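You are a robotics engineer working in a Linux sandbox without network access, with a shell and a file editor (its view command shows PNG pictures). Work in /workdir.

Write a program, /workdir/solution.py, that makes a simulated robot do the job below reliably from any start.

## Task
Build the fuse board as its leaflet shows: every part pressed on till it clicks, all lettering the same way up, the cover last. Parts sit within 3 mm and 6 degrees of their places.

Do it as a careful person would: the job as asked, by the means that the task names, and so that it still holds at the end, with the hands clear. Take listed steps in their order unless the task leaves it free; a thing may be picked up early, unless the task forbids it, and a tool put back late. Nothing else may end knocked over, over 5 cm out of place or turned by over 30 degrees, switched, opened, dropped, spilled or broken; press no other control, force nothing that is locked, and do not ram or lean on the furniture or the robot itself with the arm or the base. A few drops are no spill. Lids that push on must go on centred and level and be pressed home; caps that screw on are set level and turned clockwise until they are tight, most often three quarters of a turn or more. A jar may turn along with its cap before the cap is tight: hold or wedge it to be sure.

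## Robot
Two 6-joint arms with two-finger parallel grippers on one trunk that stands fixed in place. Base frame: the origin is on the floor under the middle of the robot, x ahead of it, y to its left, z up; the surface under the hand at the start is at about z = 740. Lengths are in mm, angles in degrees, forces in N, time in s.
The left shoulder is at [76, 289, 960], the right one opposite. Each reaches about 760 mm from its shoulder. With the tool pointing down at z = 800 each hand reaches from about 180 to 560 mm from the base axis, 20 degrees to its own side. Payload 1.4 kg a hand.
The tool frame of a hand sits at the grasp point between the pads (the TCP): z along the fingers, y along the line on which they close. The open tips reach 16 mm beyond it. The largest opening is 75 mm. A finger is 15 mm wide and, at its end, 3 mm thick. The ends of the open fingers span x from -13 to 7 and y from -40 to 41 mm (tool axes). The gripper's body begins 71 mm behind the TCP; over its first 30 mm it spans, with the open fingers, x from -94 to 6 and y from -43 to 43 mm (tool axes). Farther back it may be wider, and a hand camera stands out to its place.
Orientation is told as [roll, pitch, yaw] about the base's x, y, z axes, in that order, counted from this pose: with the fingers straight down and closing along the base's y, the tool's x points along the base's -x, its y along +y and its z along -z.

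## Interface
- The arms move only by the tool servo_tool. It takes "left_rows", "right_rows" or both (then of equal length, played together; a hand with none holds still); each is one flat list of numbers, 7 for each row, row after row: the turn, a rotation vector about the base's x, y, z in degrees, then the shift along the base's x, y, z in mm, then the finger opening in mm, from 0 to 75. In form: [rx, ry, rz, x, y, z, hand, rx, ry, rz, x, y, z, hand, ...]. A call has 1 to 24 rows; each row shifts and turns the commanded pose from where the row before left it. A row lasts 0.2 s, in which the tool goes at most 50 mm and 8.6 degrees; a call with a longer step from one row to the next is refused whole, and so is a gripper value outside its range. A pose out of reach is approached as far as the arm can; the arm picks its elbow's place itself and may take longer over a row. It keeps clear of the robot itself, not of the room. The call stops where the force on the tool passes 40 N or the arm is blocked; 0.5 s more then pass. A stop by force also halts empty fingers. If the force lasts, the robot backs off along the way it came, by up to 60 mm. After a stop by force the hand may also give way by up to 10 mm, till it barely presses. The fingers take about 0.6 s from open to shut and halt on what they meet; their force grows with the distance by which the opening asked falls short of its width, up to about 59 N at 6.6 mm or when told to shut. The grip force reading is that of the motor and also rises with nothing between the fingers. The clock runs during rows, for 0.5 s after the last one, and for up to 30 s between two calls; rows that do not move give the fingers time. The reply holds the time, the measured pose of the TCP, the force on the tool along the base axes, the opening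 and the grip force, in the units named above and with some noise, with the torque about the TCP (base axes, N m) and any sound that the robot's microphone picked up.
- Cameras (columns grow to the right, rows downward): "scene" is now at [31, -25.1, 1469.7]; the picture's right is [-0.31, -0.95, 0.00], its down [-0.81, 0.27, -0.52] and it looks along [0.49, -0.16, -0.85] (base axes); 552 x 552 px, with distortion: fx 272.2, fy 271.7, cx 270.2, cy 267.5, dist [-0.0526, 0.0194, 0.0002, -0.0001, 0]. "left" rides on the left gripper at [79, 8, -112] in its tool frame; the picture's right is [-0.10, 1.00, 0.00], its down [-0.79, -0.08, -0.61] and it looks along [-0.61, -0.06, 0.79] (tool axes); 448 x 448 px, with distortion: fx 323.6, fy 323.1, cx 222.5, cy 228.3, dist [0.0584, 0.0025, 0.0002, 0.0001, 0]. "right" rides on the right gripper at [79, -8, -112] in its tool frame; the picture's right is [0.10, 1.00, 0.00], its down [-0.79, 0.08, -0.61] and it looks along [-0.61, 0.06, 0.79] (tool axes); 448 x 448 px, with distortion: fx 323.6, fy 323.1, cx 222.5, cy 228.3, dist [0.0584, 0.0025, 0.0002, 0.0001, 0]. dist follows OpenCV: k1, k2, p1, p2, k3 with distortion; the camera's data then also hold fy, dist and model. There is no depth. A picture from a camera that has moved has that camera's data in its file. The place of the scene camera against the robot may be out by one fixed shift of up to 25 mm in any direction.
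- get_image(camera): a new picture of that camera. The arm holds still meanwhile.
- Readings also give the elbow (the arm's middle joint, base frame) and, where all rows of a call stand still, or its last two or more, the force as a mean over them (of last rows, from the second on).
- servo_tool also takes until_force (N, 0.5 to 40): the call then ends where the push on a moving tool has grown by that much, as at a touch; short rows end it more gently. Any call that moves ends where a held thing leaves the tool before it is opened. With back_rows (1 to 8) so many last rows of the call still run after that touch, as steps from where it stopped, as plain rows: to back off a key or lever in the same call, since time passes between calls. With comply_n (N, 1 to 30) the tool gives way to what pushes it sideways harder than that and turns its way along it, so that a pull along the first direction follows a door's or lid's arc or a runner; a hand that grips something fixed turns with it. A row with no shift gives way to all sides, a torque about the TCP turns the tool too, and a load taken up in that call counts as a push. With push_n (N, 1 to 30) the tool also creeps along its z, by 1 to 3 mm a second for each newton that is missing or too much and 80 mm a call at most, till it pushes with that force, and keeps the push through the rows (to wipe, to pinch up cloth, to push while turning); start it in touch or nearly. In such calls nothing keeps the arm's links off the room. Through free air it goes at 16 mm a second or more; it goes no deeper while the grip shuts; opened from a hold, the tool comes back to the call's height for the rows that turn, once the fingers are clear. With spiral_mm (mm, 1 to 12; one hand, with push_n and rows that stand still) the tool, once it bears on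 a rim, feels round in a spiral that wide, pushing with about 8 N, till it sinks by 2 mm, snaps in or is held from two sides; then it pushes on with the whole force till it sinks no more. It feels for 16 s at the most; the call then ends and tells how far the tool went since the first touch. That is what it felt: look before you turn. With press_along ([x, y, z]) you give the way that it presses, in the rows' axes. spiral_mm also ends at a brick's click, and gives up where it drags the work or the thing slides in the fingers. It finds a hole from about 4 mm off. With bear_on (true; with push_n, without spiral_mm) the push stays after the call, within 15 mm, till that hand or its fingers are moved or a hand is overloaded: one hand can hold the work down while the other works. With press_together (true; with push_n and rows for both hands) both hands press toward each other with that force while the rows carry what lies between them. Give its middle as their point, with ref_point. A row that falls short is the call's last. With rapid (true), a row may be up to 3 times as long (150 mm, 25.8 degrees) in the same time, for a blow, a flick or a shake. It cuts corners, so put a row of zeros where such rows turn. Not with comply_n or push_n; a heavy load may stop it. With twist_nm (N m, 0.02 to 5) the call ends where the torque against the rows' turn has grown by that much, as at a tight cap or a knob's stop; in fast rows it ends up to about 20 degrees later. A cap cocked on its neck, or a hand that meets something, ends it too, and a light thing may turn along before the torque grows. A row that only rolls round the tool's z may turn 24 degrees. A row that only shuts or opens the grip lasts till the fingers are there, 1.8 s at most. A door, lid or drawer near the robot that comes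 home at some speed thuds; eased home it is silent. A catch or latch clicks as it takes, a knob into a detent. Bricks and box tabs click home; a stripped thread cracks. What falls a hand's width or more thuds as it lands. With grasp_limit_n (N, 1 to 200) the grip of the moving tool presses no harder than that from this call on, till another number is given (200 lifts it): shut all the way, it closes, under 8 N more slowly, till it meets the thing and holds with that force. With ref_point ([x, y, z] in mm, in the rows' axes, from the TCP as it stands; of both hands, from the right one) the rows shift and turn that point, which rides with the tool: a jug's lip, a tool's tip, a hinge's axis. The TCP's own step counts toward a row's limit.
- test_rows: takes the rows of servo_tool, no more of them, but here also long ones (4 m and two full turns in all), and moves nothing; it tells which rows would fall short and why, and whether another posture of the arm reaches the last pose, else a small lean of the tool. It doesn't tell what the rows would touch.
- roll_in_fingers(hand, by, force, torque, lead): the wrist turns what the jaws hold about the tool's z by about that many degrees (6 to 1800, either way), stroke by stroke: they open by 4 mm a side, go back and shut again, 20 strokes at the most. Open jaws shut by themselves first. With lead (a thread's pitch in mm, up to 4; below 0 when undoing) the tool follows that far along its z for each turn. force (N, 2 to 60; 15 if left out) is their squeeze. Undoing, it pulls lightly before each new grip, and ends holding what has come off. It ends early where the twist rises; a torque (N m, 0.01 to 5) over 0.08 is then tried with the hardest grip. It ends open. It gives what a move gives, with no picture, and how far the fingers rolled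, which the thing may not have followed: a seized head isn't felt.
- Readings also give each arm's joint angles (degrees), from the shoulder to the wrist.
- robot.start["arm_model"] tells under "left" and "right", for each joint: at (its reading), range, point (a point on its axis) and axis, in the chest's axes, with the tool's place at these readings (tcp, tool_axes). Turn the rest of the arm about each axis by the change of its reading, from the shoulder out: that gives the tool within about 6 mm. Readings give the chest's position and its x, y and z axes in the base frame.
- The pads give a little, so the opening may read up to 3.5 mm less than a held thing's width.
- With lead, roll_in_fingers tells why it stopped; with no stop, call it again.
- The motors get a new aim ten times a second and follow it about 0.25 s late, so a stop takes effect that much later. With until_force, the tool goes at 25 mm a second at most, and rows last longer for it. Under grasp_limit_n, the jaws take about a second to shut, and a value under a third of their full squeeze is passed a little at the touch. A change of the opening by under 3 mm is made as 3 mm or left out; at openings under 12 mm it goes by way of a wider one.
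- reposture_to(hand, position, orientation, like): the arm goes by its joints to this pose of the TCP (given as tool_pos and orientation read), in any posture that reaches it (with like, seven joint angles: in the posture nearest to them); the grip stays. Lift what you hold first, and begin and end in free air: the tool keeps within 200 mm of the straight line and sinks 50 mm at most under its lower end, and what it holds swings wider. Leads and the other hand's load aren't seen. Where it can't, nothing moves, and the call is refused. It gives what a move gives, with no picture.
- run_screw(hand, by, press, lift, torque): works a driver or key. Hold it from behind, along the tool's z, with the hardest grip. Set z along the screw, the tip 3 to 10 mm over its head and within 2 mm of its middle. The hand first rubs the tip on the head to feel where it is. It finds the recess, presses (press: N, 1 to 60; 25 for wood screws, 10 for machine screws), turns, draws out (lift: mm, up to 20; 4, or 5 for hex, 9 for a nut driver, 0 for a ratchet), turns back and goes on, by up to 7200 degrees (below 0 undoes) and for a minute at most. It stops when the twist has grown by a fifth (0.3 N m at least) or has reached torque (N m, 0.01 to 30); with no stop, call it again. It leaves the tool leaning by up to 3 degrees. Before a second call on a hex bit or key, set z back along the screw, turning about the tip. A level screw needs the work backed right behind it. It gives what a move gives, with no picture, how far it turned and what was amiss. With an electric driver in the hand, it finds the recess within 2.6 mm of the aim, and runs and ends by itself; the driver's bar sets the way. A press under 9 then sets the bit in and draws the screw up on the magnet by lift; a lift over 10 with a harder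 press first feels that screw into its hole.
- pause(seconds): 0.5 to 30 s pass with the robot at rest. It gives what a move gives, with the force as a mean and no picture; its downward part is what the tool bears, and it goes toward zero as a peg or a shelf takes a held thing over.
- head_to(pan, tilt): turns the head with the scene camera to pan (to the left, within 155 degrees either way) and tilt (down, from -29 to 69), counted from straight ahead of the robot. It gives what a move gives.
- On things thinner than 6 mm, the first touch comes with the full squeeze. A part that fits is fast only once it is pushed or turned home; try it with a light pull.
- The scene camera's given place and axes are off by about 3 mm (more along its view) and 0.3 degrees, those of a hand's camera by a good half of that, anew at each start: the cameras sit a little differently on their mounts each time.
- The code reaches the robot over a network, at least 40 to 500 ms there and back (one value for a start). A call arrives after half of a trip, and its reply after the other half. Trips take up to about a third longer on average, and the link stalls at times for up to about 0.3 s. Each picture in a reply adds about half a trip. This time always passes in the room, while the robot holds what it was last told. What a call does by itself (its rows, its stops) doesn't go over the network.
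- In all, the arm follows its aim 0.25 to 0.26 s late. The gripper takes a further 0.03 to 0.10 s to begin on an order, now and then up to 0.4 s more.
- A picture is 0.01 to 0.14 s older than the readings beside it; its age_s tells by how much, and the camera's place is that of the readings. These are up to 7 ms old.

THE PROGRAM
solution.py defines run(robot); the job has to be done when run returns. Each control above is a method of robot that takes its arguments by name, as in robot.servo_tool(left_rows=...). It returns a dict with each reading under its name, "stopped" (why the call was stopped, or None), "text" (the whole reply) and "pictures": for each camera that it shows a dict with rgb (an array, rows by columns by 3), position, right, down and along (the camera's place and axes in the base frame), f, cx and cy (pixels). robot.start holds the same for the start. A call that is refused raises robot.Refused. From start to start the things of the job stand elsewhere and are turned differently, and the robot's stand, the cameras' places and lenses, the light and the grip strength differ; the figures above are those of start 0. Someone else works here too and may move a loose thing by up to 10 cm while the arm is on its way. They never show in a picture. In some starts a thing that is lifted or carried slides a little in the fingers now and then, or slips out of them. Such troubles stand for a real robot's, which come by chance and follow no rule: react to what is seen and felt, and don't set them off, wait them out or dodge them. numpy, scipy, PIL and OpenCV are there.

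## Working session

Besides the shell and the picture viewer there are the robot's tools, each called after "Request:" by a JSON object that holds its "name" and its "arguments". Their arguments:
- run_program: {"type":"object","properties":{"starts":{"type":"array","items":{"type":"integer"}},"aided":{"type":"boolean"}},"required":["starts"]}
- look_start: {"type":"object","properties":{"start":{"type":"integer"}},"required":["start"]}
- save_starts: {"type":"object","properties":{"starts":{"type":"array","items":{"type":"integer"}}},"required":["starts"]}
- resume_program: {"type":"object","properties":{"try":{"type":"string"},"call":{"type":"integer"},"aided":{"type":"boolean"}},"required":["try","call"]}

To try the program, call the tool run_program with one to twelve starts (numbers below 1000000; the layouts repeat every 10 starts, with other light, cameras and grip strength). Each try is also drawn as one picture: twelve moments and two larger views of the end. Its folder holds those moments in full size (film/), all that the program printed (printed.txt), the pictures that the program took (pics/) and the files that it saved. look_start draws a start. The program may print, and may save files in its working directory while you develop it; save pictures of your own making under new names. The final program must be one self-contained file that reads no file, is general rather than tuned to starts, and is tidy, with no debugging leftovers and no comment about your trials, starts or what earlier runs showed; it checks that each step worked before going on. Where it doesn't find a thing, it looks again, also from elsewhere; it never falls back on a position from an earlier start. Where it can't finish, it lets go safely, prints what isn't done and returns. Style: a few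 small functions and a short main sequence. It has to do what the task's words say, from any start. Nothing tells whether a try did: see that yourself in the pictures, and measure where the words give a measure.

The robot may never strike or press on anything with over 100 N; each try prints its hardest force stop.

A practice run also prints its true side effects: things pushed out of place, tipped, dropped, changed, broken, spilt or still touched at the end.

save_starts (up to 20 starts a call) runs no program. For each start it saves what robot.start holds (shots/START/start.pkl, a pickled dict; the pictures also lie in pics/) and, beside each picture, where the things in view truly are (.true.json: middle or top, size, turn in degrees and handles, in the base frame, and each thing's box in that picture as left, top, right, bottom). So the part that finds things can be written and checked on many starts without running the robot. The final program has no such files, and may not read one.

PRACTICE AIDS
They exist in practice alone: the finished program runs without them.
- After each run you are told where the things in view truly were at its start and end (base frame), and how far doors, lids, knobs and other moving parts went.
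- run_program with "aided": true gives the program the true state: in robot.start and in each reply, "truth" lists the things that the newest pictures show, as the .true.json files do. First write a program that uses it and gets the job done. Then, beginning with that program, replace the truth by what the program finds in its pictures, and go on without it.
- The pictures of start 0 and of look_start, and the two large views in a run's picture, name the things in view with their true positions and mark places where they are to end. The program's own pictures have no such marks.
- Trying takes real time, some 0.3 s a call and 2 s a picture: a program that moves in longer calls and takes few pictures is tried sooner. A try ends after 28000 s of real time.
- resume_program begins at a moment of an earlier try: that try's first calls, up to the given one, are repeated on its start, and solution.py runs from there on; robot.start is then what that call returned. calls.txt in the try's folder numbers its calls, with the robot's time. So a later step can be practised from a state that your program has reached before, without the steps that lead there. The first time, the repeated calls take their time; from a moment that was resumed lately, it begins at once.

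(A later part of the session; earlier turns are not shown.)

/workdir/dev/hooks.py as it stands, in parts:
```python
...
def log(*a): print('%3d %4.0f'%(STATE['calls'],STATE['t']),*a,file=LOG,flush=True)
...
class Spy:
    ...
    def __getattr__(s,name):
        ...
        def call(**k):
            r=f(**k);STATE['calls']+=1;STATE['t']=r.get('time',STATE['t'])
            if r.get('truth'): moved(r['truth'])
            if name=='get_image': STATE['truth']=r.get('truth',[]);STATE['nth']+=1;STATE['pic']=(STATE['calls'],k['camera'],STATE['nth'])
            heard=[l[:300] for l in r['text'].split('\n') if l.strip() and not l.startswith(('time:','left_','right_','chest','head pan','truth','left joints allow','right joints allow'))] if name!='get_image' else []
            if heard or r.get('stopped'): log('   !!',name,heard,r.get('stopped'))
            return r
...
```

Request:
{"name": "run_program", "arguments": {"starts": [28,21,27,23,25,29], "aided": true}}

```text
start 28: the program ran to its end; ended at 1778 s after 881 calls; force stops 0; side effects: none; picture: runs/036_start28/film.png
truly, at the start (base frame, mm): fuse board back middle [409.0, -131.0, 752.0], turned -85.0 degrees; blue neutral bar middle [544.0, -35.0, 746.0], turned -70.0 degrees; green earth bar middle [272.0, -206.0, 746.0], turned -108.0 degrees; main isolator middle [539.0, -502.0, 758.0], turned -68.0 degrees; fault current breaker middle [501.0, -314.0, 758.0], turned 124.0 degrees; yellow lever breaker middle [269.0, 92.0, 778.0], turned -104.0 degrees; blue lever breaker middle [425.0, 80.0, 778.0], turned -73.0 degrees; black lever breaker middle [527.0, 45.0, 778.0], turned -80.0 degrees; black lever breaker middle [419.0, 22.0, 778.0], turned -93.0 degrees;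 green lever breaker middle [472.0, 156.0, 778.0], turned -63.0 degrees; green lever breaker middle [375.0, 162.0, 778.0], turned -98.0 degrees; fuse board cover middle [329.0, -420.0, 771.0], turned -101.0 degrees; screw foot middle [355.0, 410.0, 766.0], turned -90.0 degrees; screw foot middle [355.0, 330.0, 766.0], turned -90.0 degrees; screw foot middle [435.0, 410.0, 766.0], turned -90.0 degrees; thick pine block middle [395.0, 370.0, 753.0], turned -90.0 degrees
truly, at the end (base frame, mm): fuse board back middle [417.0, -122.0, 752.0], turned -83.0 degrees; blue neutral bar middle [472.0, -71.0, 757.0], turned -83.0 degrees; green earth bar middle [482.0, -160.0, 757.0], turned -83.0 degrees; main isolator middle [409.0, -51.0, 783.0], turned -83.0 degrees; fault current breaker middle [413.0, -86.0, 783.0], turned -83.0 degrees; yellow lever breaker middle [416.0, -113.0, 783.0], turned -82.0 degrees; blue lever breaker middle [418.0, -131.0, 783.0], turned -83.0 degrees; black lever breaker middle [422.0, -167.0, 783.0], turned -83.0 degrees; black lever breaker middle [420.0, -149.0, 783.0], turned -83.0 degrees; green lever breaker middle [427.0, -203.0, 783.0], turned -83.0 degrees; green lever breaker middle [425.0, -185.0, 783.0], turned -83.0 degrees; fuse board cover middle [366.0, -439.0, 771.0], turned -105.0 degrees; screw foot middle [355.0, 410.0, 766.0], turned -90.0 degrees; screw foot middle [355.0, 330.0, 766.0], turned -90.0 degrees; thick pine block middle [395.0, 370.0, 753.0], turned -90.0 degrees; screw foot middle [435.0, 410.0, 766.0], turned -90.0 degrees
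the blue neutral bar is not where it should be
the yellow breaker does not click
the left arm stopped: stopped in row 5 (left hand): the held thing left the tool; the commanded pose is now the measured one
the grip on the yellow breaker failed
the cover does not click
the cover does not click
the grip on the cover failed
the grip on the cover failed
Not fitted: cover
calls 881 t 1777.6 cpu 149

start 21: the program ran to its end; ended at 1574 s after 820 calls; force stops 0; side effects: none; picture: runs/036_start21/film.png
truly, at the start (base frame, mm): fuse board back middle [473.0, -194.0, 752.0], turned -92.0 degrees; blue neutral bar middle [498.0, -413.0, 746.0], turned 82.0 degrees; green earth bar middle [554.0, 128.0, 746.0], turned 30.0 degrees; main isolator middle [630.0, -574.0, 758.0], turned 95.0 degrees; fault current breaker middle [590.0, -383.0, 758.0], turned 140.0 degrees; yellow lever breaker middle [361.0, 28.0, 778.0], turned -103.0 degrees; blue lever breaker middle [501.0, 53.0, 778.0], turned -99.0 degrees; black lever breaker middle [606.0, -44.0, 778.0], turned -73.0 degrees; black lever breaker middle [466.0, -6.0, 778.0], turned -79.0 degrees; green lever breaker middle [691.0, 60.0, 778.0], turned -64.0 degrees; green lever breaker middle [340.0, 114.0, 778.0], turned -104.0 degrees; fuse board cover middle [364.0, -456.0, 771.0], turned -75.0 degrees; screw foot middle [405.0, 360.0, 766.0], turned -90.0 degrees; screw foot middle [405.0, 280.0, 766.0], turned -90.0 degrees; screw foot middle [485.0, 360.0, 766.0], turned -90.0 degrees; thick pine block middle [445.0, 320.0, 753.0], turned -90.0 degrees
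truly, at the end (base frame, mm): fuse board back middle [473.0, -193.0, 752.0], turned -94.0 degrees; blue neutral bar middle [536.0, -152.0, 757.0], turned -94.0 degrees; green earth bar middle [531.0, -241.0, 757.0], turned -94.0 degrees; main isolator middle [478.0, -121.0, 783.0], turned -93.0 degrees; fault current breaker middle [476.0, -157.0, 783.0], turned -93.0 degrees; yellow lever breaker middle [474.0, -184.0, 783.0], turned -93.0 degrees; blue lever breaker middle [473.0, -202.0, 783.0], turned -94.0 degrees; black lever breaker middle [471.0, -238.0, 783.0], turned -94.0 degrees; black lever breaker middle [472.0, -220.0, 783.0], turned -94.0 degrees; green lever breaker middle [468.0, -274.0, 783.0], turned -94.0 degrees; green lever breaker middle [470.0, -256.0, 783.0], turned -94.0 degrees; fuse board cover middle [369.0, -480.0, 771.0], turned -73.0 degrees; screw foot middle [405.0, 360.0, 766.0], turned -90.0 degrees; screw foot middle [405.0, 280.0, 766.0], turned -90.0 degrees; thick pine block middle [445.0, 320.0, 753.0], turned -90.0 degrees; screw foot middle [485.0, 360.0, 766.0], turned -90.0 degrees
solution.py:1345: RuntimeWarning: invalid value encountered in arccos
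  wrap(G,'pick',lambda b,t,s,g:log('PICK',t.kind.name,t.spot,s,g.axis,g.angle,'lean %.0f'%np.degrees(np.arccos(-(t.T@g.T)[2,2]))),lambda r,b,t,s,g:log('  held w %.1f'%r.width,six(r.held[1]@g.T)))
the cover does not click
the cover does not click
the cover does not click
the cover does not click
Not fitted: cover
calls 820 t 1574.3 cpu 114

start 27: the program ran to its end; ended at 1456 s after 676 calls; force stops 0; side effects: none; picture: runs/036_start27/film.png
truly, at the start (base frame, mm): fuse board back middle [494.0, -150.0, 752.0], turned 1.0 degrees; blue neutral bar middle [333.0, -211.0, 746.0], turned -89.0 degrees; green earth bar middle [321.0, -3.0, 746.0], turned -167.0 degrees; main isolator middle [585.0, -462.0, 758.0], turned 102.0 degrees; yellow lever breaker middle [456.0, -19.0, 778.0], turned -83.0 degrees; blue lever breaker middle [558.0, 104.0, 778.0], turned -113.0 degrees; black lever breaker middle [591.0, -12.0, 778.0], turned -107.0 degrees; black lever breaker middle [418.0, 74.0, 778.0], turned -66.0 degrees; green lever breaker middle [719.0, 132.0, 778.0], turned -63.0 degrees; green lever breaker middle [517.0, 46.0, 778.0], turned -101.0 degrees; fuse board cover middle [370.0, -415.0, 771.0], turned 82.0 degrees; screw foot middle [405.0, 410.0, 766.0], turned -90.0 degrees; screw foot middle [405.0, 330.0, 766.0], turned -90.0 degrees; thick pine block middle [445.0, 370.0, 753.0], turned -90.0 degrees; screw foot middle [485.0, 410.0, 766.0], turned -90.0 degrees; screw foot middle [485.0, 330.0, 766.0], turned -90.0 degrees
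truly, at the end (base frame, mm): fuse board back middle [475.0, -158.0, 752.0], turned -75.0 degrees; blue neutral bar middle [521.0, -99.0, 757.0], turned -74.0 degrees; green earth bar middle [545.0, -186.0, 757.0], turned -75.0 degrees; main isolator middle [456.0, -89.0, 783.0], turned -74.0 degrees; fault current breaker middle [466.0, -124.0, 783.0], turned -74.0 degrees; yellow lever breaker middle [473.0, -150.0, 783.0], turned -75.0 degrees; blue lever breaker middle [477.0, -167.0, 783.0], turned -75.0 degrees; black lever breaker middle [487.0, -202.0, 783.0], turned -76.0 degrees; black lever breaker middle [482.0, -185.0, 783.0], turned -76.0 degrees; green lever breaker middle [719.0, 132.0, 778.0], turned -63.0 degrees; green lever breaker middle [485.0, 93.0, 749.0], turned 23.0 degrees; fuse board cover middle [370.0, -415.0, 771.0], turned 82.0 degrees; screw foot middle [405.0, 409.0, 766.0], turned -89.0 degrees; screw foot middle [407.0, 330.0, 766.0], turned -100.0 degrees; thick pine block middle [446.0, 370.0, 753.0], turned -89.0 degrees; screw foot middle [485.0, 410.0, 766.0], turned -89.0 degrees
the green earth bar is not as expected
the green earth bar does not click
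the green earth bar is not as expected
the right arm stopped: stopped in row 6 (right hand): the held thing left the tool; the commanded pose is now the measured one
the grip on the blue breaker failed
the blue breaker is not as expected
the grip on the black breaker failed
the grip on the green breaker failed
the green breaker is not as expected
the green breaker is not as expected
the right arm stopped: stopped in row 7 (right hand): the held thing left the tool; the commanded pose is now the measured one
Not fitted: green breaker, green breaker, cover
calls 676 t 1455.7 cpu 159

start 23: the program ran to its end; ended at 470 s after 194 calls; force stops 0; side effects: none; picture: runs/036_start23/film.png
truly, at the start (base frame, mm): fuse board back middle [448.0, -156.0, 752.0], turned 164.0 degrees; blue neutral bar middle [272.0, -144.0, 746.0], turned -123.0 degrees; green earth bar middle [257.0, 26.0, 746.0], turned 20.0 degrees; main isolator middle [502.0, -526.0, 758.0], turned -12.0 degrees; fault current breaker middle [523.0, -359.0, 758.0], turned -161.0 degrees; yellow lever breaker middle [369.0, 36.0, 778.0], turned -100.0 degrees; blue lever breaker middle [595.0, 52.0, 778.0], turned -102.0 degrees; black lever breaker middle [545.0, -7.0, 778.0], turned -82.0 degrees; black lever breaker middle [430.0, -12.0, 778.0], turned -95.0 degrees; green lever breaker middle [489.0, 151.0, 778.0], turned -52.0 degrees; green lever breaker middle [389.0, 108.0, 778.0], turned -66.0 degrees; fuse board cover middle [346.0, -449.0, 771.0], turned -83.0 degrees; screw foot middle [355.0, 360.0, 766.0], turned -90.0 degrees; screw foot middle [355.0, 280.0, 766.0], turned -90.0 degrees; screw foot middle [435.0, 360.0, 766.0], turned -90.0 degrees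; thick pine block middle [395.0, 320.0, 753.0], turned -90.0 degrees
truly, at the end (base frame, mm): fuse board back middle [499.0, -175.0, 752.0], turned 99.0 degrees; blue neutral bar middle [349.0, -192.0, 746.0], turned -1.0 degrees; green earth bar middle [257.0, 26.0, 746.0], turned 20.0 degrees; main isolator middle [502.0, -526.0, 758.0], turned -12.0 degrees; fault current breaker middle [523.0, -359.0, 758.0], turned -161.0 degrees; yellow lever breaker middle [376.0, 38.0, 778.0], turned -101.0 degrees; blue lever breaker middle [595.0, 52.0, 778.0], turned -102.0 degrees; black lever breaker middle [545.0, -7.0, 778.0], turned -82.0 degrees; black lever breaker middle [434.0, -12.0, 778.0], turned -97.0 degrees; green lever breaker middle [489.0, 151.0, 778.0], turned -52.0 degrees; green lever breaker middle [389.0, 108.0, 778.0], turned -66.0 degrees; fuse board cover middle [317.0, -373.0, 771.0], turned -86.0 degrees; screw foot middle [355.0, 360.0, 766.0], turned -90.0 degrees; screw foot middle [355.0, 280.0, 766.0], turned -90.0 degrees; screw foot middle [435.0, 360.0, 766.0], turned -90.0 degrees; thick pine block middle [395.0, 320.0, 753.0], turned -90.0 degrees
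the right arm stopped: stopped in row 6 (right hand): the held thing left the tool; the commanded pose is now the measured one
the left arm stopped: stopped in row 7 (left hand): the held thing left the tool; the commanded pose is now the measured one
the right arm stopped: stopped in row 7 (right hand): the arm was blocked; the commanded pose is now the measured one
the grip on the blue neutral bar failed
Not fitted: blue neutral bar, green earth bar, main isolator, fault current breaker, yellow breaker, blue breaker, black breaker, black breaker, green breaker, green breaker, cover
calls 194 t 469.8 cpu 46

start 25: the program ran to its end; ended at 1251 s after 584 calls; force stops 0; side effects: wl socket1 was pushed out of place; picture: runs/036_start25/film.png
truly, at the start (base frame, mm): fuse board back middle [470.0, -163.0, 752.0], turned 77.0 degrees; blue neutral bar middle [281.0, 12.0, 746.0], turned -88.0 degrees; green earth bar middle [255.0, -134.0, 746.0], turned -126.0 degrees; fault current breaker middle [265.0, -255.0, 758.0], turned -116.0 degrees; yellow lever breaker middle [341.0, 105.0, 778.0], turned -105.0 degrees; blue lever breaker middle [499.0, 92.0, 778.0], turned -92.0 degrees; black lever breaker middle [538.0, 9.0, 778.0], turned -63.0 degrees; black lever breaker middle [407.0, 18.0, 778.0], turned -90.0 degrees; green lever breaker middle [547.0, 200.0, 778.0], turned -121.0 degrees; green lever breaker middle [364.0, 205.0, 778.0], turned -72.0 degrees; fuse board cover middle [325.0, -422.0, 771.0], turned -90.0 degrees; screw foot middle [355.0, 330.0, 766.0], turned -90.0 degrees; screw foot middle [435.0, 330.0, 766.0], turned -90.0 degrees; thick pine block middle [395.0, 370.0, 753.0], turned -90.0 degrees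; screw foot middle [355.0, 410.0, 766.0], turned -90.0 degrees; leg socket middle [530.0, 317.0, 759.0], turned -93.0 degrees
truly, at the end (base frame, mm): fuse board back middle [567.0, 259.0, 752.0], turned -121.0 degrees; blue neutral bar middle [642.0, 267.0, 757.0], turned -120.0 degrees; green earth bar middle [595.0, 190.0, 757.0], turned -121.0 degrees; main isolator middle [604.0, 321.0, 783.0], turned -120.0 degrees; fault current breaker middle [585.0, 290.0, 783.0], turned -120.0 degrees; yellow lever breaker middle [572.0, 267.0, 783.0], turned -120.0 degrees; blue lever breaker middle [562.0, 252.0, 783.0], turned -121.0 degrees; black lever breaker middle [544.0, 221.0, 783.0], turned -121.0 degrees; black lever breaker middle [553.0, 236.0, 783.0], turned -120.0 degrees; green lever breaker middle [535.0, 205.0, 783.0], turned -121.0 degrees; green lever breaker middle [439.0, 73.0, 749.0], turned -157.0 degrees; fuse board cover middle [325.0, -422.0, 771.0], turned -90.0 degrees; screw foot middle [355.0, 410.0, 766.0], turned -90.0 degrees; screw foot middle [355.0, 330.0, 766.0], turned -90.0 degrees; screw foot middle [435.0, 410.0, 766.0], turned -90.0 degrees; thick pine block middle [395.0, 370.0, 753.0], turned -90.0 degrees
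solution.py:1345: RuntimeWarning: invalid value encountered in arccos
  wrap(G,'pick',lambda b,t,s,g:log('PICK',t.kind.name,t.spot,s,g.axis,g.angle,'lean %.0f'%np.degrees(np.arccos(-(t.T@g.T)[2,2]))),lambda r,b,t,s,g:log('  held w %.1f'%r.width,six(r.held[1]@g.T)))
the left arm stopped: stopped in row 9 (left hand): the held thing left the tool; the commanded pose is now the measured one
the left arm stopped: stopped in row 1 (left hand): the arm was blocked; the commanded pose is now the measured one
the grip on the green breaker failed
the grip on the green breaker failed
the green breaker is not as expected
Not fitted: green breaker, cover
calls 584 t 1251.2 cpu 118

start 29: the program ran to its end; ended at 1684 s after 910 calls; force stops 0; side effects: none; picture: runs/036_start29/film.png
truly, at the start (base frame, mm): fuse board back middle [482.0, -199.0, 752.0], turned -179.0 degrees; blue neutral bar middle [341.0, -33.0, 746.0], turned 104.0 degrees; green earth bar middle [331.0, -210.0, 746.0], turned 96.0 degrees; main isolator middle [641.0, -478.0, 758.0], turned 171.0 degrees; fault current breaker middle [540.0, -437.0, 758.0], turned 8.0 degrees; yellow lever breaker middle [404.0, 81.0, 778.0], turned -77.0 degrees; blue lever breaker middle [586.0, 86.0, 778.0], turned -104.0 degrees; black lever breaker middle [504.0, 40.0, 778.0], turned -92.0 degrees; black lever breaker middle [476.0, -42.0, 778.0], turned -122.0 degrees; green lever breaker middle [486.0, 214.0, 778.0], turned -69.0 degrees; green lever breaker middle [441.0, 156.0, 778.0], turned -100.0 degrees; fuse board cover middle [388.0, -430.0, 771.0], turned -84.0 degrees; screw foot middle [405.0, 410.0, 766.0], turned -90.0 degrees; screw foot middle [405.0, 330.0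, 766.0], turned -90.0 degrees; thick pine block middle [445.0, 370.0, 753.0], turned -90.0 degrees; screw foot middle [485.0, 410.0, 766.0], turned -90.0 degrees
truly, at the end (base frame, mm): fuse board back middle [456.0, -199.0, 752.0], turned 94.0 degrees; blue neutral bar middle [399.0, -248.0, 757.0], turned 94.0 degrees; green earth bar middle [393.0, -159.0, 757.0], turned 94.0 degrees; main isolator middle [461.0, -271.0, 783.0], turned 95.0 degrees; fault current breaker middle [459.0, -235.0, 783.0], turned 94.0 degrees; yellow lever breaker middle [457.0, -208.0, 783.0], turned 94.0 degrees; blue lever breaker middle [455.0, -190.0, 783.0], turned 94.0 degrees; black lever breaker middle [453.0, -154.0, 783.0], turned 94.0 degrees; black lever breaker middle [454.0, -172.0, 783.0], turned 94.0 degrees; green lever breaker middle [450.0, -119.0, 785.0], turned 95.0 degrees; green lever breaker middle [451.0, -136.0, 785.0], turned 95.0 degrees; fuse board cover middle [415.0, -436.0, 771.0], turned -82.0 degrees; screw foot middle [405.0, 410.0, 766.0], turned -90.0 degrees; screw foot middle [405.0, 330.0, 766.0], turned -90.0 degrees; thick pine block middle [445.0, 370.0, 753.0], turned -90.0 degrees; screw foot middle [485.0, 410.0, 766.0], turned -90.0 degrees
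the blue neutral bar does not click
the cover does not click
the cover does not click
the cover does not click
the cover does not click
Not fitted: cover
calls 910 t 1683.6 cpu 140
```

```bash
cd /workdir; cat > dev/lg.sh <<'E'
#!/bin/bash
# lg.sh run from to [v]
f=$(ls -d /workdir/runs/$1*|head -1)/log.txt
if [ -z "$4" ]; then awk -v a=$2 -v b=$3 '$1>=a && $1<=b' $f | grep -v "follow\|match" | sed 's/track lost \(\[[^]]*\]\).*back \(\[[^]]*\] y[-0-9]*\).*/track lost \1 \2/; s/  */ /g' | cut -c1-150
else awk -v a=$2 -v b=$3 '$1>=a && $1<=b' $f | sed 's/track lost \(\[[^]]*\]\).*back \(\[[^]]*\] y[-0-9]*\).*/track lost \1 \2/; s/  */ /g' | cut -c1-150; fi
E
chmod +x dev/lg.sh; dev/lg.sh 036_start25 470 584
```

```text
470 992 !! servo_tool ['heard: snap'] None
470 992 let_go [423.5 -98.6 809.8] [1.5, 1.0, 20.4]
473 996 -> None
477 1004 track lost [] [445.0, -151.0] y112
477 1004 PICK green breaker [362. 204.8] left y 0.0 lean 0
479 1016 expected 0.60
479 1016 identify green breaker 0.60 [363.4 209.7 774.2] off [1.4 4.9] yaw -71 up 1.00 ['green lever [364.0, 205.0] y-72 t0 z740.0'] pic 479
485 1025 held w 44.3 [ 0.4 0.1 0.9 -0. 0.6 0.4]
485 1025 PUT [320.2 62.5 740. ] yaw -34
486 1028 !! servo_tool ['stopped in row 9 (left hand): the held thing left the tool; the commanded pose is now the measured one'] stopped in row 9 (le
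486 1028 TROUBLE the left arm stopped: stopped in row 9 (left hand): the held thing left the tool; the commanded pose is now the measured one
486 1028 let_go [338.9 102.2 838.4] [-0.1, 0.6, -0.3]
493 1040 track lost [] [445.0, -151.0] y112
495 1045 identify green breaker 0.80 [392.7 103. 746.6] off [ -5.7 -19.6] yaw -33 up 0.02 ['green lever [397.0, 104.0] y116 t90 z740.0'] pic 495
498 1052 track lost [] [445.0, -151.0] y112
498 1052 PICK green breaker [545.4 198.9] left y 22.5 lean 22
500 1061 expected 0.72
500 1061 identify green breaker 0.72 [546.2 202.4 775.6] off [0.9 3.5] yaw -120 up 1.00 ['green lever [547.0, 200.0] y-121 t0 z740.0'] pic 500
506 1071 held w 44.3 [ 0.3 1.9 -1.8 -0.4 0.5 -0.4]
506 1071 INSERT green breaker q [ 46.8 53.4 65.1 39.6 82.5 -17.5]
509 1080 off [ 2.9 4.5 84.2 0.5 2.5 1.6] [445.0, -151.0] y112 t 1 t0) green(67.8,5.0,89 y2 t3)
512 1084 off [ 6.2 1.7 26.2 -0.4 1.5 -0.4] [445.0, -151.0] y112 t 1 t0) green(70.2,2.9,31 y0 t1)
515 1091 off [-0.2 0.2 1.6 0.9 0.5 -0.3] [445.0, -151.0] y112 t y1 t0) green(62.8,0.5,6 y0 t1)
522 1104 !! servo_tool ['heard: snap'] None
522 1104 let_go [412. -78.8 805. ] [-3.3, 3.3, 25.7]
523 1104 !! servo_tool ['stops so far: 1', 'stopped in row 1 (left hand): the arm was blocked; the commanded pose is now the measured one'] stopped in
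523 1104 TROUBLE the left arm stopped: stopped in row 1 (left hand): the arm was blocked; the commanded pose is now the measured one
523 1104 PUT [545.4 198.9 740. ] yaw -120
524 1110 ** moved fuse board back [ 448. -150. 752. 114. 0.] -> [ 545. 111. 791. -160. 21.]
524 1110 !! servo_tool ['stops so far: 1'] None
525 1114 ** moved fuse board back [ 545. 111. 791. -160. 21.] -> [ 567. 259. 752. -121. 0.]
525 1114 !! servo_tool ['stops so far: 1'] None
526 1115 !! servo_tool ['stops so far: 1'] None
526 1115 let_go [532.1 198.4 815.1] [-6.7, 1.5, 8.8]
527 1116 !! servo_tool ['stops so far: 1'] None
528 1118 !! servo_tool ['stops so far: 1'] None
529 1120 !! servo_tool ['stops so far: 1'] None
530 1124 !! servo_tool ['stops so far: 1'] None
531 1126 !! head_to ['stops so far: 1'] None
532 1126 track lost ['board', 'green breaker'] [567.0, 259.0] y-121
533 1136 !! servo_tool ['stops so far: 1'] None
534 1139 !! servo_tool ['stops so far: 1'] None
535 1139 identify board 0.49 [569.6 264.5 782.1] off [7.5 3.2] yaw -120 up 1.00 ['fuse board [567.0, 259.0] y-121 t0 z740.0', 'fault curre [585.0, 290
536 1146 !! servo_tool ['stops so far: 1'] None
537 1149 !! servo_tool ['stops so far: 1'] None
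538 1150 !! head_to ['stops so far: 1'] None
539 1150 track lost [] [567.0, 259.0] y-121
539 1150 PICK green breaker [396.1 106.4] right y -52.5 lean 38
540 1159 !! servo_tool ['stops so far: 1'] None
541 1159 expected 0.69
541 1159 identify green breaker 0.69 [393.6 111.2 747.7] off [-2.5 4.8] yaw 61 up -0.02 ['green lever [397.0, 104.0] y116 t90 z740.0'] pic 541
542 1163 !! servo_tool ['stops so far: 1'] None
544 1165 !! servo_tool ['stops so far: 1'] None
545 1167 !! servo_tool ['stops so far: 1'] None
546 1168 !! servo_tool ['stops so far: 1'] None
547 1168 held w 44.0 [ 6. 0.1 4. -1.1 -0. 1.5]
547 1168 PUT [418.1 119.1 740. ] yaw 48
548 1174 !! servo_tool ['stops so far: 1'] None
549 1177 !! servo_tool ['stops so far: 1'] None
550 1179 !! servo_tool ['stops so far: 1'] None
550 1179 let_go [415.7 111.8 820.5] [-4.6, -6.7, 3.8]
551 1180 !! servo_tool ['stops so far: 1'] None
552 1181 !! servo_tool ['stops so far: 1'] None
553 1183 !! servo_tool ['stops so far: 1'] None
554 1188 !! servo_tool ['stops so far: 1'] None
555 1190 !! servo_tool ['stops so far: 1'] None
556 1191 !! head_to ['stops so far: 1'] None
557 1191 track lost [] [567.0, 259.0] y-121
557 1191 PICK green breaker [427.1 109.7] left y 0.0 lean 0
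558 1197 !! servo_tool ['stops so far: 1'] None
559 1197 expected 0.79
559 1197 identify green breaker 0.79 [426. 111.5 774.5] off [-1. 1.8] yaw 47 up 1.00 ['green lever [428.0, 110.0] y47 t0 z740.0'] pic 559
560 1200 !! servo_tool ['stops so far: 1'] None
562 1203 !! servo_tool ['stops so far: 1'] None
563 1204 !! servo_tool ['stops so far: 1'] None
563 1204 TROUBLE the grip on the green breaker failed
563 1204 let_go [432.7 107.8 818.5] [-2.1, 2.8, 11.2]
564 1205 !! servo_tool ['stops so far: 1'] None
565 1208 !! servo_tool ['stops so far: 1'] None
566 1209 !! servo_tool ['stops so far: 1'] None
567 1214 !! servo_tool ['stops so far: 1'] None
568 1215 !! head_to ['stops so far: 1'] None
569 1215 track lost [] [567.0, 259.0] y-121
569 1215 PICK green breaker [433.9 106.3] left y 22.5 lean 23
570 1220 !! servo_tool ['stops so far: 1'] None
571 1220 expected 0.82
571 1220 identify green breaker 0.81 [428.9 107.4 776.6] off [-5. 1.1] yaw 47 up 1.00 ['green lever [435.0, 107.0] y47 t0 z740.0'] pic 571
572 1224 !! servo_tool ['stops so far: 1'] None
574 1226 !! servo_tool ['stops so far: 1'] None
575 1228 !! servo_tool ['stops so far: 1'] None
575 1228 TROUBLE the grip on the green breaker failed
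575 1228 let_go [426. 113.9 795.2] [-1.7, 1.0, 1.2]
576 1229 !! servo_tool ['stops so far: 1'] None
577 1230 !! servo_tool ['stops so far: 1'] None
578 1232 !! servo_tool ['stops so far: 1'] None
579 1237 !! servo_tool ['stops so far: 1'] None
580 1238 !! head_to ['stops so far: 1'] None
581 1238 track lost [] [567.0, 259.0] y-121
581 1238 PICK green breaker [437.4 82.3] left y 0.0 lean 0
582 1244 !! servo_tool ['stops so far: 1'] None
583 1244 expected 0.13
583 1244 identify green breaker 0.69 [435.3 73.3 746.5] off [-2.1 -8.9] yaw -111 up -0.02 ['green lever [439.0, 73.0] y-157 t90 z740.0'] pic 583
583 1244 TROUBLE the green breaker is not as expected
584 1251 !! servo_tool ['stops so far: 1'] None
584 1251 TROUBLE Not fitted: green breaker, cover
584 1251 TROUBLE calls 584 t 1251.2 cpu 118
```

```bash
cd /workdir; dev/lg.sh 036_start23 45 194
```

```text
 47 142 track lost [] [448.0, -156.0] y164
 47 142 PICK back [ 454.5 -155.1] right y 0.0 lean 0
 49 148 expected 0.57
 49 148 identify back 0.56 [ 453.6 -147.1 749. ] off [-0.9 8. ] yaw 165 up 1.00 ['fuse board [448.0, -156.0] y164 t0 z740.0'] pic 49
 54 158 !! servo_tool ['stopped in row 6 (right hand): the held thing left the tool; the commanded pose is now the measured one'] stopped in row 6 (ri
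 54 158 TROUBLE the right arm stopped: stopped in row 6 (right hand): the held thing left the tool; the commanded pose is now the measured one
 54 158 let_go [ 454.1 -151.1 804. ] [-0.1, -0.4, -1.1]
 60 168 track lost [] [450.0, -160.0] y164
 63 177 identify back 0.66 [ 457.2 -135.8 756.9] off [11.2 20.1] yaw 165 up 1.00 ['fuse board [450.0, -160.0] y164 t0 z740.0'] pic 63
 67 186 track lost [] [450.0, -160.0] y164
 67 186 PICK back [ 453.5 -155.8] right y 0.0 lean 0
 69 192 expected 0.60
 69 192 identify back 0.60 [ 455.5 -150.9 749.1] off [2. 4.9] yaw 165 up 1.00 ['fuse board [450.0, -160.0] y164 t0 z740.0'] pic 69
 75 202 held w 34.4 [ 2.8 -1.5 3.5 0.4 0.4 0.2]
 75 202 PUT [ 493.3 -168.1 740. ] yaw 100
 77 209 let_go [ 499.7 -167.9 771. ] [-3.3, -0.7, 3.4]
 83 219 track lost [] [499.0, -175.0] y99
 83 219 PICK blue neutral bar [ 274. -139.5] right x 97.5 lean 8
 85 227 expected 0.58
 85 227 identify blue neutral bar 0.59 [ 272.6 -131.5 742.1] off [-1.4 7.9] yaw -122 up -0.02 ['blue neutra [272.0, -144.0] y-123 t90 z740.0'] pic 85
 91 238 held w 55.2 [-1.3 -1.7 3.1 -0.2 1.2 0.6]
 91 238 PUT [ 342. -191.7 746. ] yaw -172
 94 246 let_go [ 339.4 -178.3 761.2] [-5.0, 0.7, 13.8]
100 255 track lost [] [499.0, -175.0] y99
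100 255 PICK blue neutral bar [ 343.6 -180.5] right x 52.5 lean 38
103 265 expected 0.46
103 265 identify blue neutral bar 0.45 [ 334.4 -169.3 735.5] off [-9.2 11.3] yaw -172 up 0.03 ['blue neutra [340.0, -186.0] y-174 t90 z740.0'] pic 103
109 275 held w 55.2 [-3.7 -0.2 2.5 -0. 6.3 0. ]
109 275 PUT [325.7 -26.3 740. ] yaw 159
112 284 let_go [331.1 -32. 779.5] [-4.2, -1.4, 17.1]
119 296 track lost [] [499.0, -175.0] y99
119 296 PICK blue neutral bar [347.7 -23.4] left x 0.0 lean 0
122 307 expected 0.51
122 307 identify blue neutral bar 0.51 [347.5 -35.8 755.6] off [ -0.2 -12.4] yaw 156 up 1.00 ['blue neutra [344.0, -28.0] y158 t0 z740.0'] pic 122
128 317 held w 55.2 [-3.9 -0.6 -1.5 -0.2 0.4 0.3]
128 317 PUT [323. -53.4 740. ] yaw -173
129 320 !! servo_tool ['stopped in row 7 (left hand): the held thing left the tool; the commanded pose is now the measured one'] stopped in row 7 (lef
129 320 TROUBLE the left arm stopped: stopped in row 7 (left hand): the held thing left the tool; the commanded pose is now the measured one
129 320 let_go [341. -49. 790.9] [-0.3, -0.6, -0.9]
136 333 track lost [] [499.0, -175.0] y99
138 338 identify blue neutral bar 0.64 [338.5 -41.2 748.1] off [12.7 0.7] yaw -35 up -0.04 ['blue neutra [337.0, -57.0] y143 t90 z740.0'] pic 138
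141 346 track lost [] [499.0, -175.0] y99
141 346 PICK blue neutral bar [338.5 -51.2] right x 45.0 lean 45
144 356 expected 0.51
144 356 identify fault current breaker 0.25 [335.4 -23. 782.5] off [-3.1 28.1] yaw -77 up 1.00 [] pic 144
150 366 held w 54.0 [-5.9 0.8 7.1 -0.8 -1. 2. ]
150 366 PUT [ 333.3 -180.8 740. ] yaw 17
153 377 ** moved yellow lever breaker [ 369. 36. 778. -100. 0.] -> [ 373. 40. 779. -101. 5.]
153 377 !! servo_tool ['the right forearm leant on something, up to 14 N', 'stops so far: 1', 'stopped in row 7 (right hand): the arm was blocked; the
153 377 TROUBLE the right arm stopped: stopped in row 7 (right hand): the arm was blocked; the commanded pose is now the measured one
153 377 PUT [346.8 -39.7 746. ] yaw -35
154 383 ** moved yellow lever breaker [ 373. 40. 779. -101. 5.] -> [ 376. 38. 778. -101. 0.]
154 383 !! servo_tool ['the right forearm leant on something, up to 17 N', 'stops so far: 1'] None
155 385 !! servo_tool ['stops so far: 1'] None
156 387 !! servo_tool ['stops so far: 1'] None
156 387 let_go [337.1 -55.9 771.8] [-5.4, -2.7, 11.1]
157 388 !! servo_tool ['stops so far: 1'] None
158 390 !! servo_tool ['stops so far: 1'] None
159 392 !! servo_tool ['stops so far: 1'] None
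160 397 !! servo_tool ['stops so far: 1'] None
161 398 !! servo_tool ['stops so far: 1'] None
162 399 !! head_to ['stops so far: 1'] None
163 399 track lost [] [499.0, -175.0] y99
163 399 PICK blue neutral bar [359.9 -48.6] right z -15.0 lean 15
164 408 !! servo_tool ['stops so far: 1'] None
165 410 !! servo_tool ['stops so far: 1'] None
166 410 expected 0.65
166 410 identify blue neutral bar 0.66 [349.5 -25.2 749.7] off [-10.4 23.4] yaw -44 up -0.10 ['blue neutra [355.0, -52.0] y134 t90 z740.0'] pic 166
167 414 !! servo_tool ['stops so far: 1'] None
169 416 !! servo_tool ['stops so far: 1'] None
170 418 !! servo_tool ['stops so far: 1'] None
171 419 !! servo_tool ['stops so far: 1'] None
172 419 held w 27.2 [ 0.9 0.6 -0.4 0.2 1.8 -0.2]
172 419 PUT [ 340.1 -198.6 746. ] yaw -177
173 425 !! servo_tool ['stops so far: 1'] None
174 427 !! servo_tool ['stops so far: 1'] None
175 429 !! servo_tool ['stops so far: 1'] None
176 431 !! servo_tool ['stops so far: 1'] None
176 431 let_go [ 343.9 -184.2 753.7] [-6.9, -1.0, 6.1]
177 432 !! servo_tool ['stops so far: 1'] None
178 433 !! servo_tool ['stops so far: 1'] None
179 435 !! servo_tool ['stops so far: 1'] None
180 440 !! servo_tool ['stops so far: 1'] None
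181 441 !! head_to ['stops so far: 1'] None
182 441 track lost [] [499.0, -175.0] y99
182 441 PICK blue neutral bar [ 345.3 -183.8] right x 52.5 lean 37
183 450 !! servo_tool ['stops so far: 1'] None
184 451 !! servo_tool ['stops so far: 1'] None
185 451 expected 0.45
185 451 identify blue neutral bar 0.44 [ 337.6 -173.3 734.2] off [-7.7 10.5] yaw -178 up 0.07 ['blue neutra [343.0, -190.0] y0 t90 z740.0'] pic 185
186 455 !! servo_tool ['stops so far: 1'] None
188 457 ** moved black lever breaker [430. -12. 778. -95. 0.] -> [434. -12. 778. -97. 0.]
188 457 !! servo_tool ['the right forearm leant on something, up to 9 N', 'stops so far: 1'] None
189 459 !! servo_tool ['the right forearm leant on something, up to 9 N', 'stops so far: 1'] None
189 459 TROUBLE the grip on the blue neutral bar failed
189 459 let_go [ 340.6 -160.4 758.3] [0.8, 3.7, 4.1]
190 460 !! servo_tool ['the right forearm leant on something, up to 8 N', 'stops so far: 1'] None
191 461 !! servo_tool ['the right forearm leant on something, up to 4 N', 'stops so far: 1'] None
192 463 !! servo_tool ['stops so far: 1'] None
193 468 !! servo_tool ['stops so far: 1'] None
194 470 !! servo_tool ['stops so far: 1'] None
194 470 TROUBLE Not fitted: blue neutral bar, green earth bar, main isolator, fault current breaker, yellow breaker, blue breaker, black breaker, blac
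194 470 TROUBLE calls 194 t 469.8 cpu 46
```

```bash
cd /workdir; sed -i 's/grep -v "follow\\|match"/grep -v "follow\\|match\\|stops so far: .\x27\\]\\|expected 0"/' dev/lg.sh; sed -i "s/'chest','head pan','truth',/'chest','head pan','truth','stops so far',/; s/np.arccos(-(t.T@g.T)\[2,2\])/np.arccos(-(t.T@g.T)[2,2].clip(-1,1))/" dev/hooks.py; grep -n "TROUBLE\|\*\*\|leant" runs/036_start27/log.txt | cut -d: -f2- | cut -c1-140; dev/lg.sh 036_start27 125 150;  dev/lg.sh 036_start27 425 500
```

```text
137  333    ** moved fuse board back [ 474. -161.  755.  -74.    2.] -> [ 472. -162.  752.  -74.    0.]
158  371 TROUBLE the green earth bar is not as expected
216  480 TROUBLE the green earth bar does not click
228  509 TROUBLE the green earth bar is not as expected
330  717    ** moved fuse board back [ 472. -162.  752.  -74.    0.] -> [ 477. -158.  752.  -75.    0.]
421  900 TROUBLE the right arm stopped: stopped in row 6 (right hand): the held thing left the tool; the commanded pose is now the measured 
467  996 TROUBLE the grip on the blue breaker failed
475 1015 TROUBLE the blue breaker is not as expected
557 1188    ** moved fuse board leaflet [ 787. -229.  873.  -83.    0.] -> [ 792. -230.  873.  -84.    0.]
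557 1188 TROUBLE the grip on the black breaker failed
624 1327 TROUBLE the grip on the green breaker failed
634 1349 TROUBLE the green breaker is not as expected
657 1408 TROUBLE the green breaker is not as expected
671 1445 TROUBLE the right arm stopped: stopped in row 7 (right hand): the held thing left the tool; the commanded pose is now the measured 
676 1456 TROUBLE Not fitted: green breaker, green breaker, cover
676 1456 TROUBLE calls 676 t 1455.7 cpu 159
126 312 held w 55.0 [-3.8 1. 0.4 0.1 -0.6 -0.1]
126 312 INSERT blue neutral bar q [22.7 58.5 64.1 43.2 92.6 10.4]
129 320 off [ 6.3 2.3 24.4 10.4 -0.8 -0.4] [474.0, -161.0] y-74 t t0 blue (-38.0,59.8,26 y-1 t7)
132 324 off [-2.5 1.4 11.7 11.7 2.8 -0.3] [474.0, -161.0] y-74 t t0 blue (-45.8,57.9,13 y0 t9)
134 328 off [-0. -1.4 3.8 -1.2 0.9 0.2] [473.0, -162.0] y-74 t 4 t0 blue (-44.0,60.5,4 y0 t3)
137 333 ** moved fuse board back [ 474. -161. 755. -74. 2.] -> [ 472. -162. 752. -74. 0.]
138 333 off [ 0.8 2.6 13.3 13.6 2.8 -0.2] [472.0, -162.0] y-74 t t0 blue (-44.4,62.7,11 y0 t11)
140 337 off [-0.4 -1. 4. -1.1 0.2 -0.1] [472.0, -163.0] y-74 t 4 t0 blue (-45.0,60.8,5 y0 t3)
144 342 off [-3.2 -1.3 10.6 10.6 2.6 -0.3] [472.0, -162.0] y-74 t t0 blue (-46.5,59.1,10 y0 t11)
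146 346 off [-0.2 -2.2 3.2 -0.7 0.6 0.3] [472.0, -163.0] y-74 t 4 t0 blue (-44.3,59.5,4 y1 t1)
149 351 !! servo_tool ['heard: snap'] None
149 351 let_go [509.3 -98.9 768.8] [5.4, 2.5, 17.3]
427 910 track lost [] [475.0, -157.0] y-75
429 916 identify yellow breaker 0.56 [472.8 -15. 783. ] off [13. 10.8] yaw -85 up 1.00 ['yellow leve [465.0, -21.0] y-82 t0 z740.0'] pic 429
432 924 track lost [] [475.0, -157.0] y-75
432 924 PICK yellow breaker [469.4 -21.8] right y 22.5 lean 23
434 930 identify fault current breaker 0.31 [476.5 -18.9 758.4] off [7.2 2.9] yaw -51 up -0.03 ['yellow leve [465.0, -21.0] y-82 t0 z740.0'] pic 434
440 941 held w 44.1 [-0.2 1. 1.4 -0.3 -2.7 0. ]
440 941 INSERT yellow breaker q [ 16.4 43.4 81.1 53.5 70.3 -85.3]
442 945 off [19.2 3.5 85.3 -0.6 -1.5 -0.2] [475.0, -157.0] y-75 t y1 t0) yello(9.5,4.7,89 y0 t2)
445 949 off [ 5.8 2.1 26.3 -0. 2. 0.1] [475.0, -157.0] y-75 t 1 t0) yello(-1.7,1.5,31 y0 t2)
448 956 off [-1.3 0.3 1.3 0.1 1.2 0.1] [475.0, -158.0] y-75 t y1 t0) yello(-9.2,0.4,6 y0 t1)
454 966 !! servo_tool ['heard: snap'] None
454 966 let_go [ 469. -155.8 810.8] [8.1, 2.1, 24.3]
457 970 -> None
461 979 track lost [] [475.0, -158.0] y-75
461 979 PICK blue breaker [567.3 101.8] left x -22.5 lean 23
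463 988 identify blue breaker 0.61 [572.5 91. 790.1] off [ 5.3 -10.8] yaw -113 up 0.99 ['blue lever [558.0, 104.0] y-113 t0 z740.0'] pic 463
467 996 TROUBLE the grip on the blue breaker failed
467 996 let_go [573.6 92.7 829.9] [-9.2, 5.0, 3.4]
473 1006 track lost [] [475.0, -158.0] y-75
473 1006 PICK blue breaker [591.3 95. ] left x -45.0 lean 45
475 1015 identify fault current breaker 0.25 [633.2 65.6 784.2] off [ 42. -29.4] yaw 56 up 1.00 [] pic 475
475 1015 TROUBLE the blue breaker is not as expected
478 1023 track lost [] [475.0, -158.0] y-75
478 1023 PICK blue breaker [607.7 89.2] left x -22.5 lean 23
480 1032 identify blue breaker 0.62 [613.6 80.6 794.4] off [ 5.9 -8.6] yaw -108 up 0.99 ['blue lever [602.0, 92.0] y-109 t0 z740.0'] pic 480
486 1040 held w 17.0 [ 1. -0. 1.1 0.1 -0.5 0. ]
486 1040 PUT [335.8 -40.7 740. ] yaw 150
489 1050 let_go [351.1 -14.5 789.2] [-0.9, 3.7, 7.5]
496 1062 track lost [] [475.0, -158.0] y-75
496 1062 PICK blue breaker [342.6 -18.3] right y 0.0 lean 0
499 1070 identify blue breaker 0.67 [329.8 -0.4 778.8] off [-12.8 17.9] yaw 147 up 1.00 ['blue lever [336.0, -15.0] y150 t0 z740.0'] pic 499
```

```bash
cd /workdir; dev/lg.sh 036_start27 461 468 v; dev/lg.sh 036_start27 548 558 v;  dev/lg.sh 036_start27 615 676; cd dev; python3 rec.py 036_start27 1.3 463 465 555 622 434 480
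```

```text
461 979 track lost [] [475.0, -158.0] y-75
461 979 PICK blue breaker [567.3 101.8] left x -22.5 lean 23
462 988 follow 19 1 l - err [-4. -0. -2.9] [ 0.25 0.06 0.37 0.46 0.1 -0.62] F [-11.5, 4.5, -0.1]
463 988 match blue breaker 0.59 [-5.9 -8. 7.4 -1.9 -6.7 0.5] pic 463
463 988 expected 0.63
463 988 identify blue breaker 0.61 [572.5 91. 790.1] off [ 5.3 -10.8] yaw -113 up 0.99 ['blue lever [558.0, 104.0] y-113 t0 z740.0'] pic 463
464 992 follow 4 1 l - err [-0.1 7.1 1.4] [-0.46 -0.19 -0.21 1.07 0.67 -0.57] F [9.3, -2.7, -0.6]
465 992 match blue breaker 0.18 [-6.4 -0.4 -3.1 -0.3 0.8 0.8] pic 465
465 992 match blue breaker 0.53 [ 9.6 -7.7 9.8 0.1 0.1 2.3] pic 465
466 994 follow 7 0 l - err [ 6.1 4.8 12. ] [-0.62 -1. -0.59 0.4 0.13 -0.59] F [-11.8, 6.1, 4.3]
467 996 TROUBLE the grip on the blue breaker failed
467 996 let_go [573.6 92.7 829.9] [-9.2, 5.0, 3.4]
548 1166 follow 4 0 r - err [-3.4 0.7 -3.1] [ 0.11 0.09 0.61 -0.09 -0.03 -0.1 ] F [0.5, 0.2, -5.2]
548 1166 -> None
549 1170 follow 16 1 r - err [ 0.5 -1.7 2.7] [-0.18 0.26 -0.9 0.53 0.08 -0.08] F [5.5, -3.4, 1.9]
551 1172 track lost [] [475.0, -158.0] y-75
551 1172 PICK black breaker [599.6 -15.6] left x -37.5 lean 38
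552 1180 follow 22 1 l - err [-5.1 -1. -4.6] [ 0.33 0.24 0.15 0.71 -0.14 -0.06] F [-9.5, 5.9, -0.4]
553 1180 match black breaker 0.57 [ -8.3 -13.7 13.6 -3.3 -7.3 3.4] pic 553
553 1180 expected 0.52
553 1180 identify black breaker 0.46 [601.7 -29.9 800.4] off [ 2.1 -14.3] yaw -106 up 0.99 ['black lever [591.0, -12.0] y-107 t0 z740.0'] pic 553
554 1184 follow 4 1 l - err [0.2 4.1 0.7] [-0.43 -0.29 0.11 0.61 -0.34 0.07] F [-0.2, 0.3, 4.5]
555 1184 match black breaker 0.18 [-3.7 -5.5 1.3 -1.4 -0.1 -0.3] pic 555
555 1184 match black breaker 0.52 [ 4.1 -10.6 9.3 -1.5 -2. 3.8] pic 555
556 1187 follow 7 0 l - err [ 4.2 -5.4 15.8] [ 0.06 -1.14 -0.3 -0.68 -0.45 0.11] F [-10.6, 8.8, 4.7]
557 1188 ** moved fuse board leaflet [ 787. -229. 873. -83. 0.] -> [ 792. -230. 873. -84. 0.]
557 1188 TROUBLE the grip on the black breaker failed
557 1188 let_go [596.9 -40. 836.7] [-6.6, 4.1, 3.8]
615 1304 -> None
618 1310 track lost [] [475.0, -158.0] y-75
618 1310 PICK green breaker [521.6 43.6] left x -22.5 lean 23
620 1319 identify green breaker 0.63 [528.7 26.9 790.8] off [ 7.1 -16.8] yaw -101 up 0.99 ['green lever [517.0, 46.0] y-101 t0 z740.0'] pic 620
624 1327 TROUBLE the grip on the green breaker failed
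624 1327 let_go [524.2 17. 814.5] [-11.0, 9.4, 0.4]
631 1338 track lost [] [475.0, -158.0] y-75
631 1338 PICK green breaker [542.2 67.6] right x -45.0 lean 45
634 1349 identify green breaker 0.57 [553.1 60.6 753.7] off [10.9 -7.1] yaw 77 up -0.10 ['green lever [549.0, 49.0] y79 t90 z740.0'] pic 634
634 1349 TROUBLE the green breaker is not as expected
638 1359 track lost [] [475.0, -158.0] y-75
638 1359 PICK green breaker [556.6 46.9] left z -112.5 lean 22
640 1368 identify main isolator 0.52 [560.8 32. 755.5] off [ 4.2 -14.9] yaw 159 up 0.02 ['green lever [549.0, 49.0] y79 t90 z740.0'] pic 640
646 1378 held w 43.3 [-1.7 -0.1 0.4 -0.6 0.1 0.3]
646 1378 PUT [492.7 70.3 748.8] yaw -148
648 1384 let_go [463.3 86.1 769.7] [-3.4, 1.2, 6.9]
654 1394 track lost [] [475.0, -158.0] y-75
654 1394 PICK green breaker [470.1 60.9] left y -52.5 lean 38
657 1408 identify green breaker 0.69 [457.8 30.9 757. ] off [-12.3 -30. ] yaw -50 up -0.02 ['green lever [467.0, 59.0] y30 t90 z740.0'] pic 657
657 1408 TROUBLE the green breaker is not as expected
661 1418 track lost [] [475.0, -158.0] y-75
661 1418 PICK green breaker [471.6 54.9] right y -52.5 lean 38
664 1432 identify green breaker 0.50 [469.8 74.2 760. ] off [-1.8 19.3] yaw 90 up -0.04 ['green lever [467.0, 59.0] y30 t90 z740.0'] pic 664
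670 1442 held w 44.3 [-0.2 0.2 -0.3 -0.5 -0.2 -0.2]
670 1442 PUT [394.5 25.7 740. ] yaw -35
671 1445 !! servo_tool ['stopped in row 7 (right hand): the held thing left the tool; the commanded pose is now the measured one'] stopped in row 7 (r
671 1445 TROUBLE the right arm stopped: stopped in row 7 (right hand): the held thing left the tool; the commanded pose is now the measured one
671 1445 let_go [441.4 49.1 841.2] [0.4, 0.2, 1.1]
676 1456 TROUBLE Not fitted: green breaker, green breaker, cover
676 1456 TROUBLE calls 676 t 1455.7 cpu 159
```

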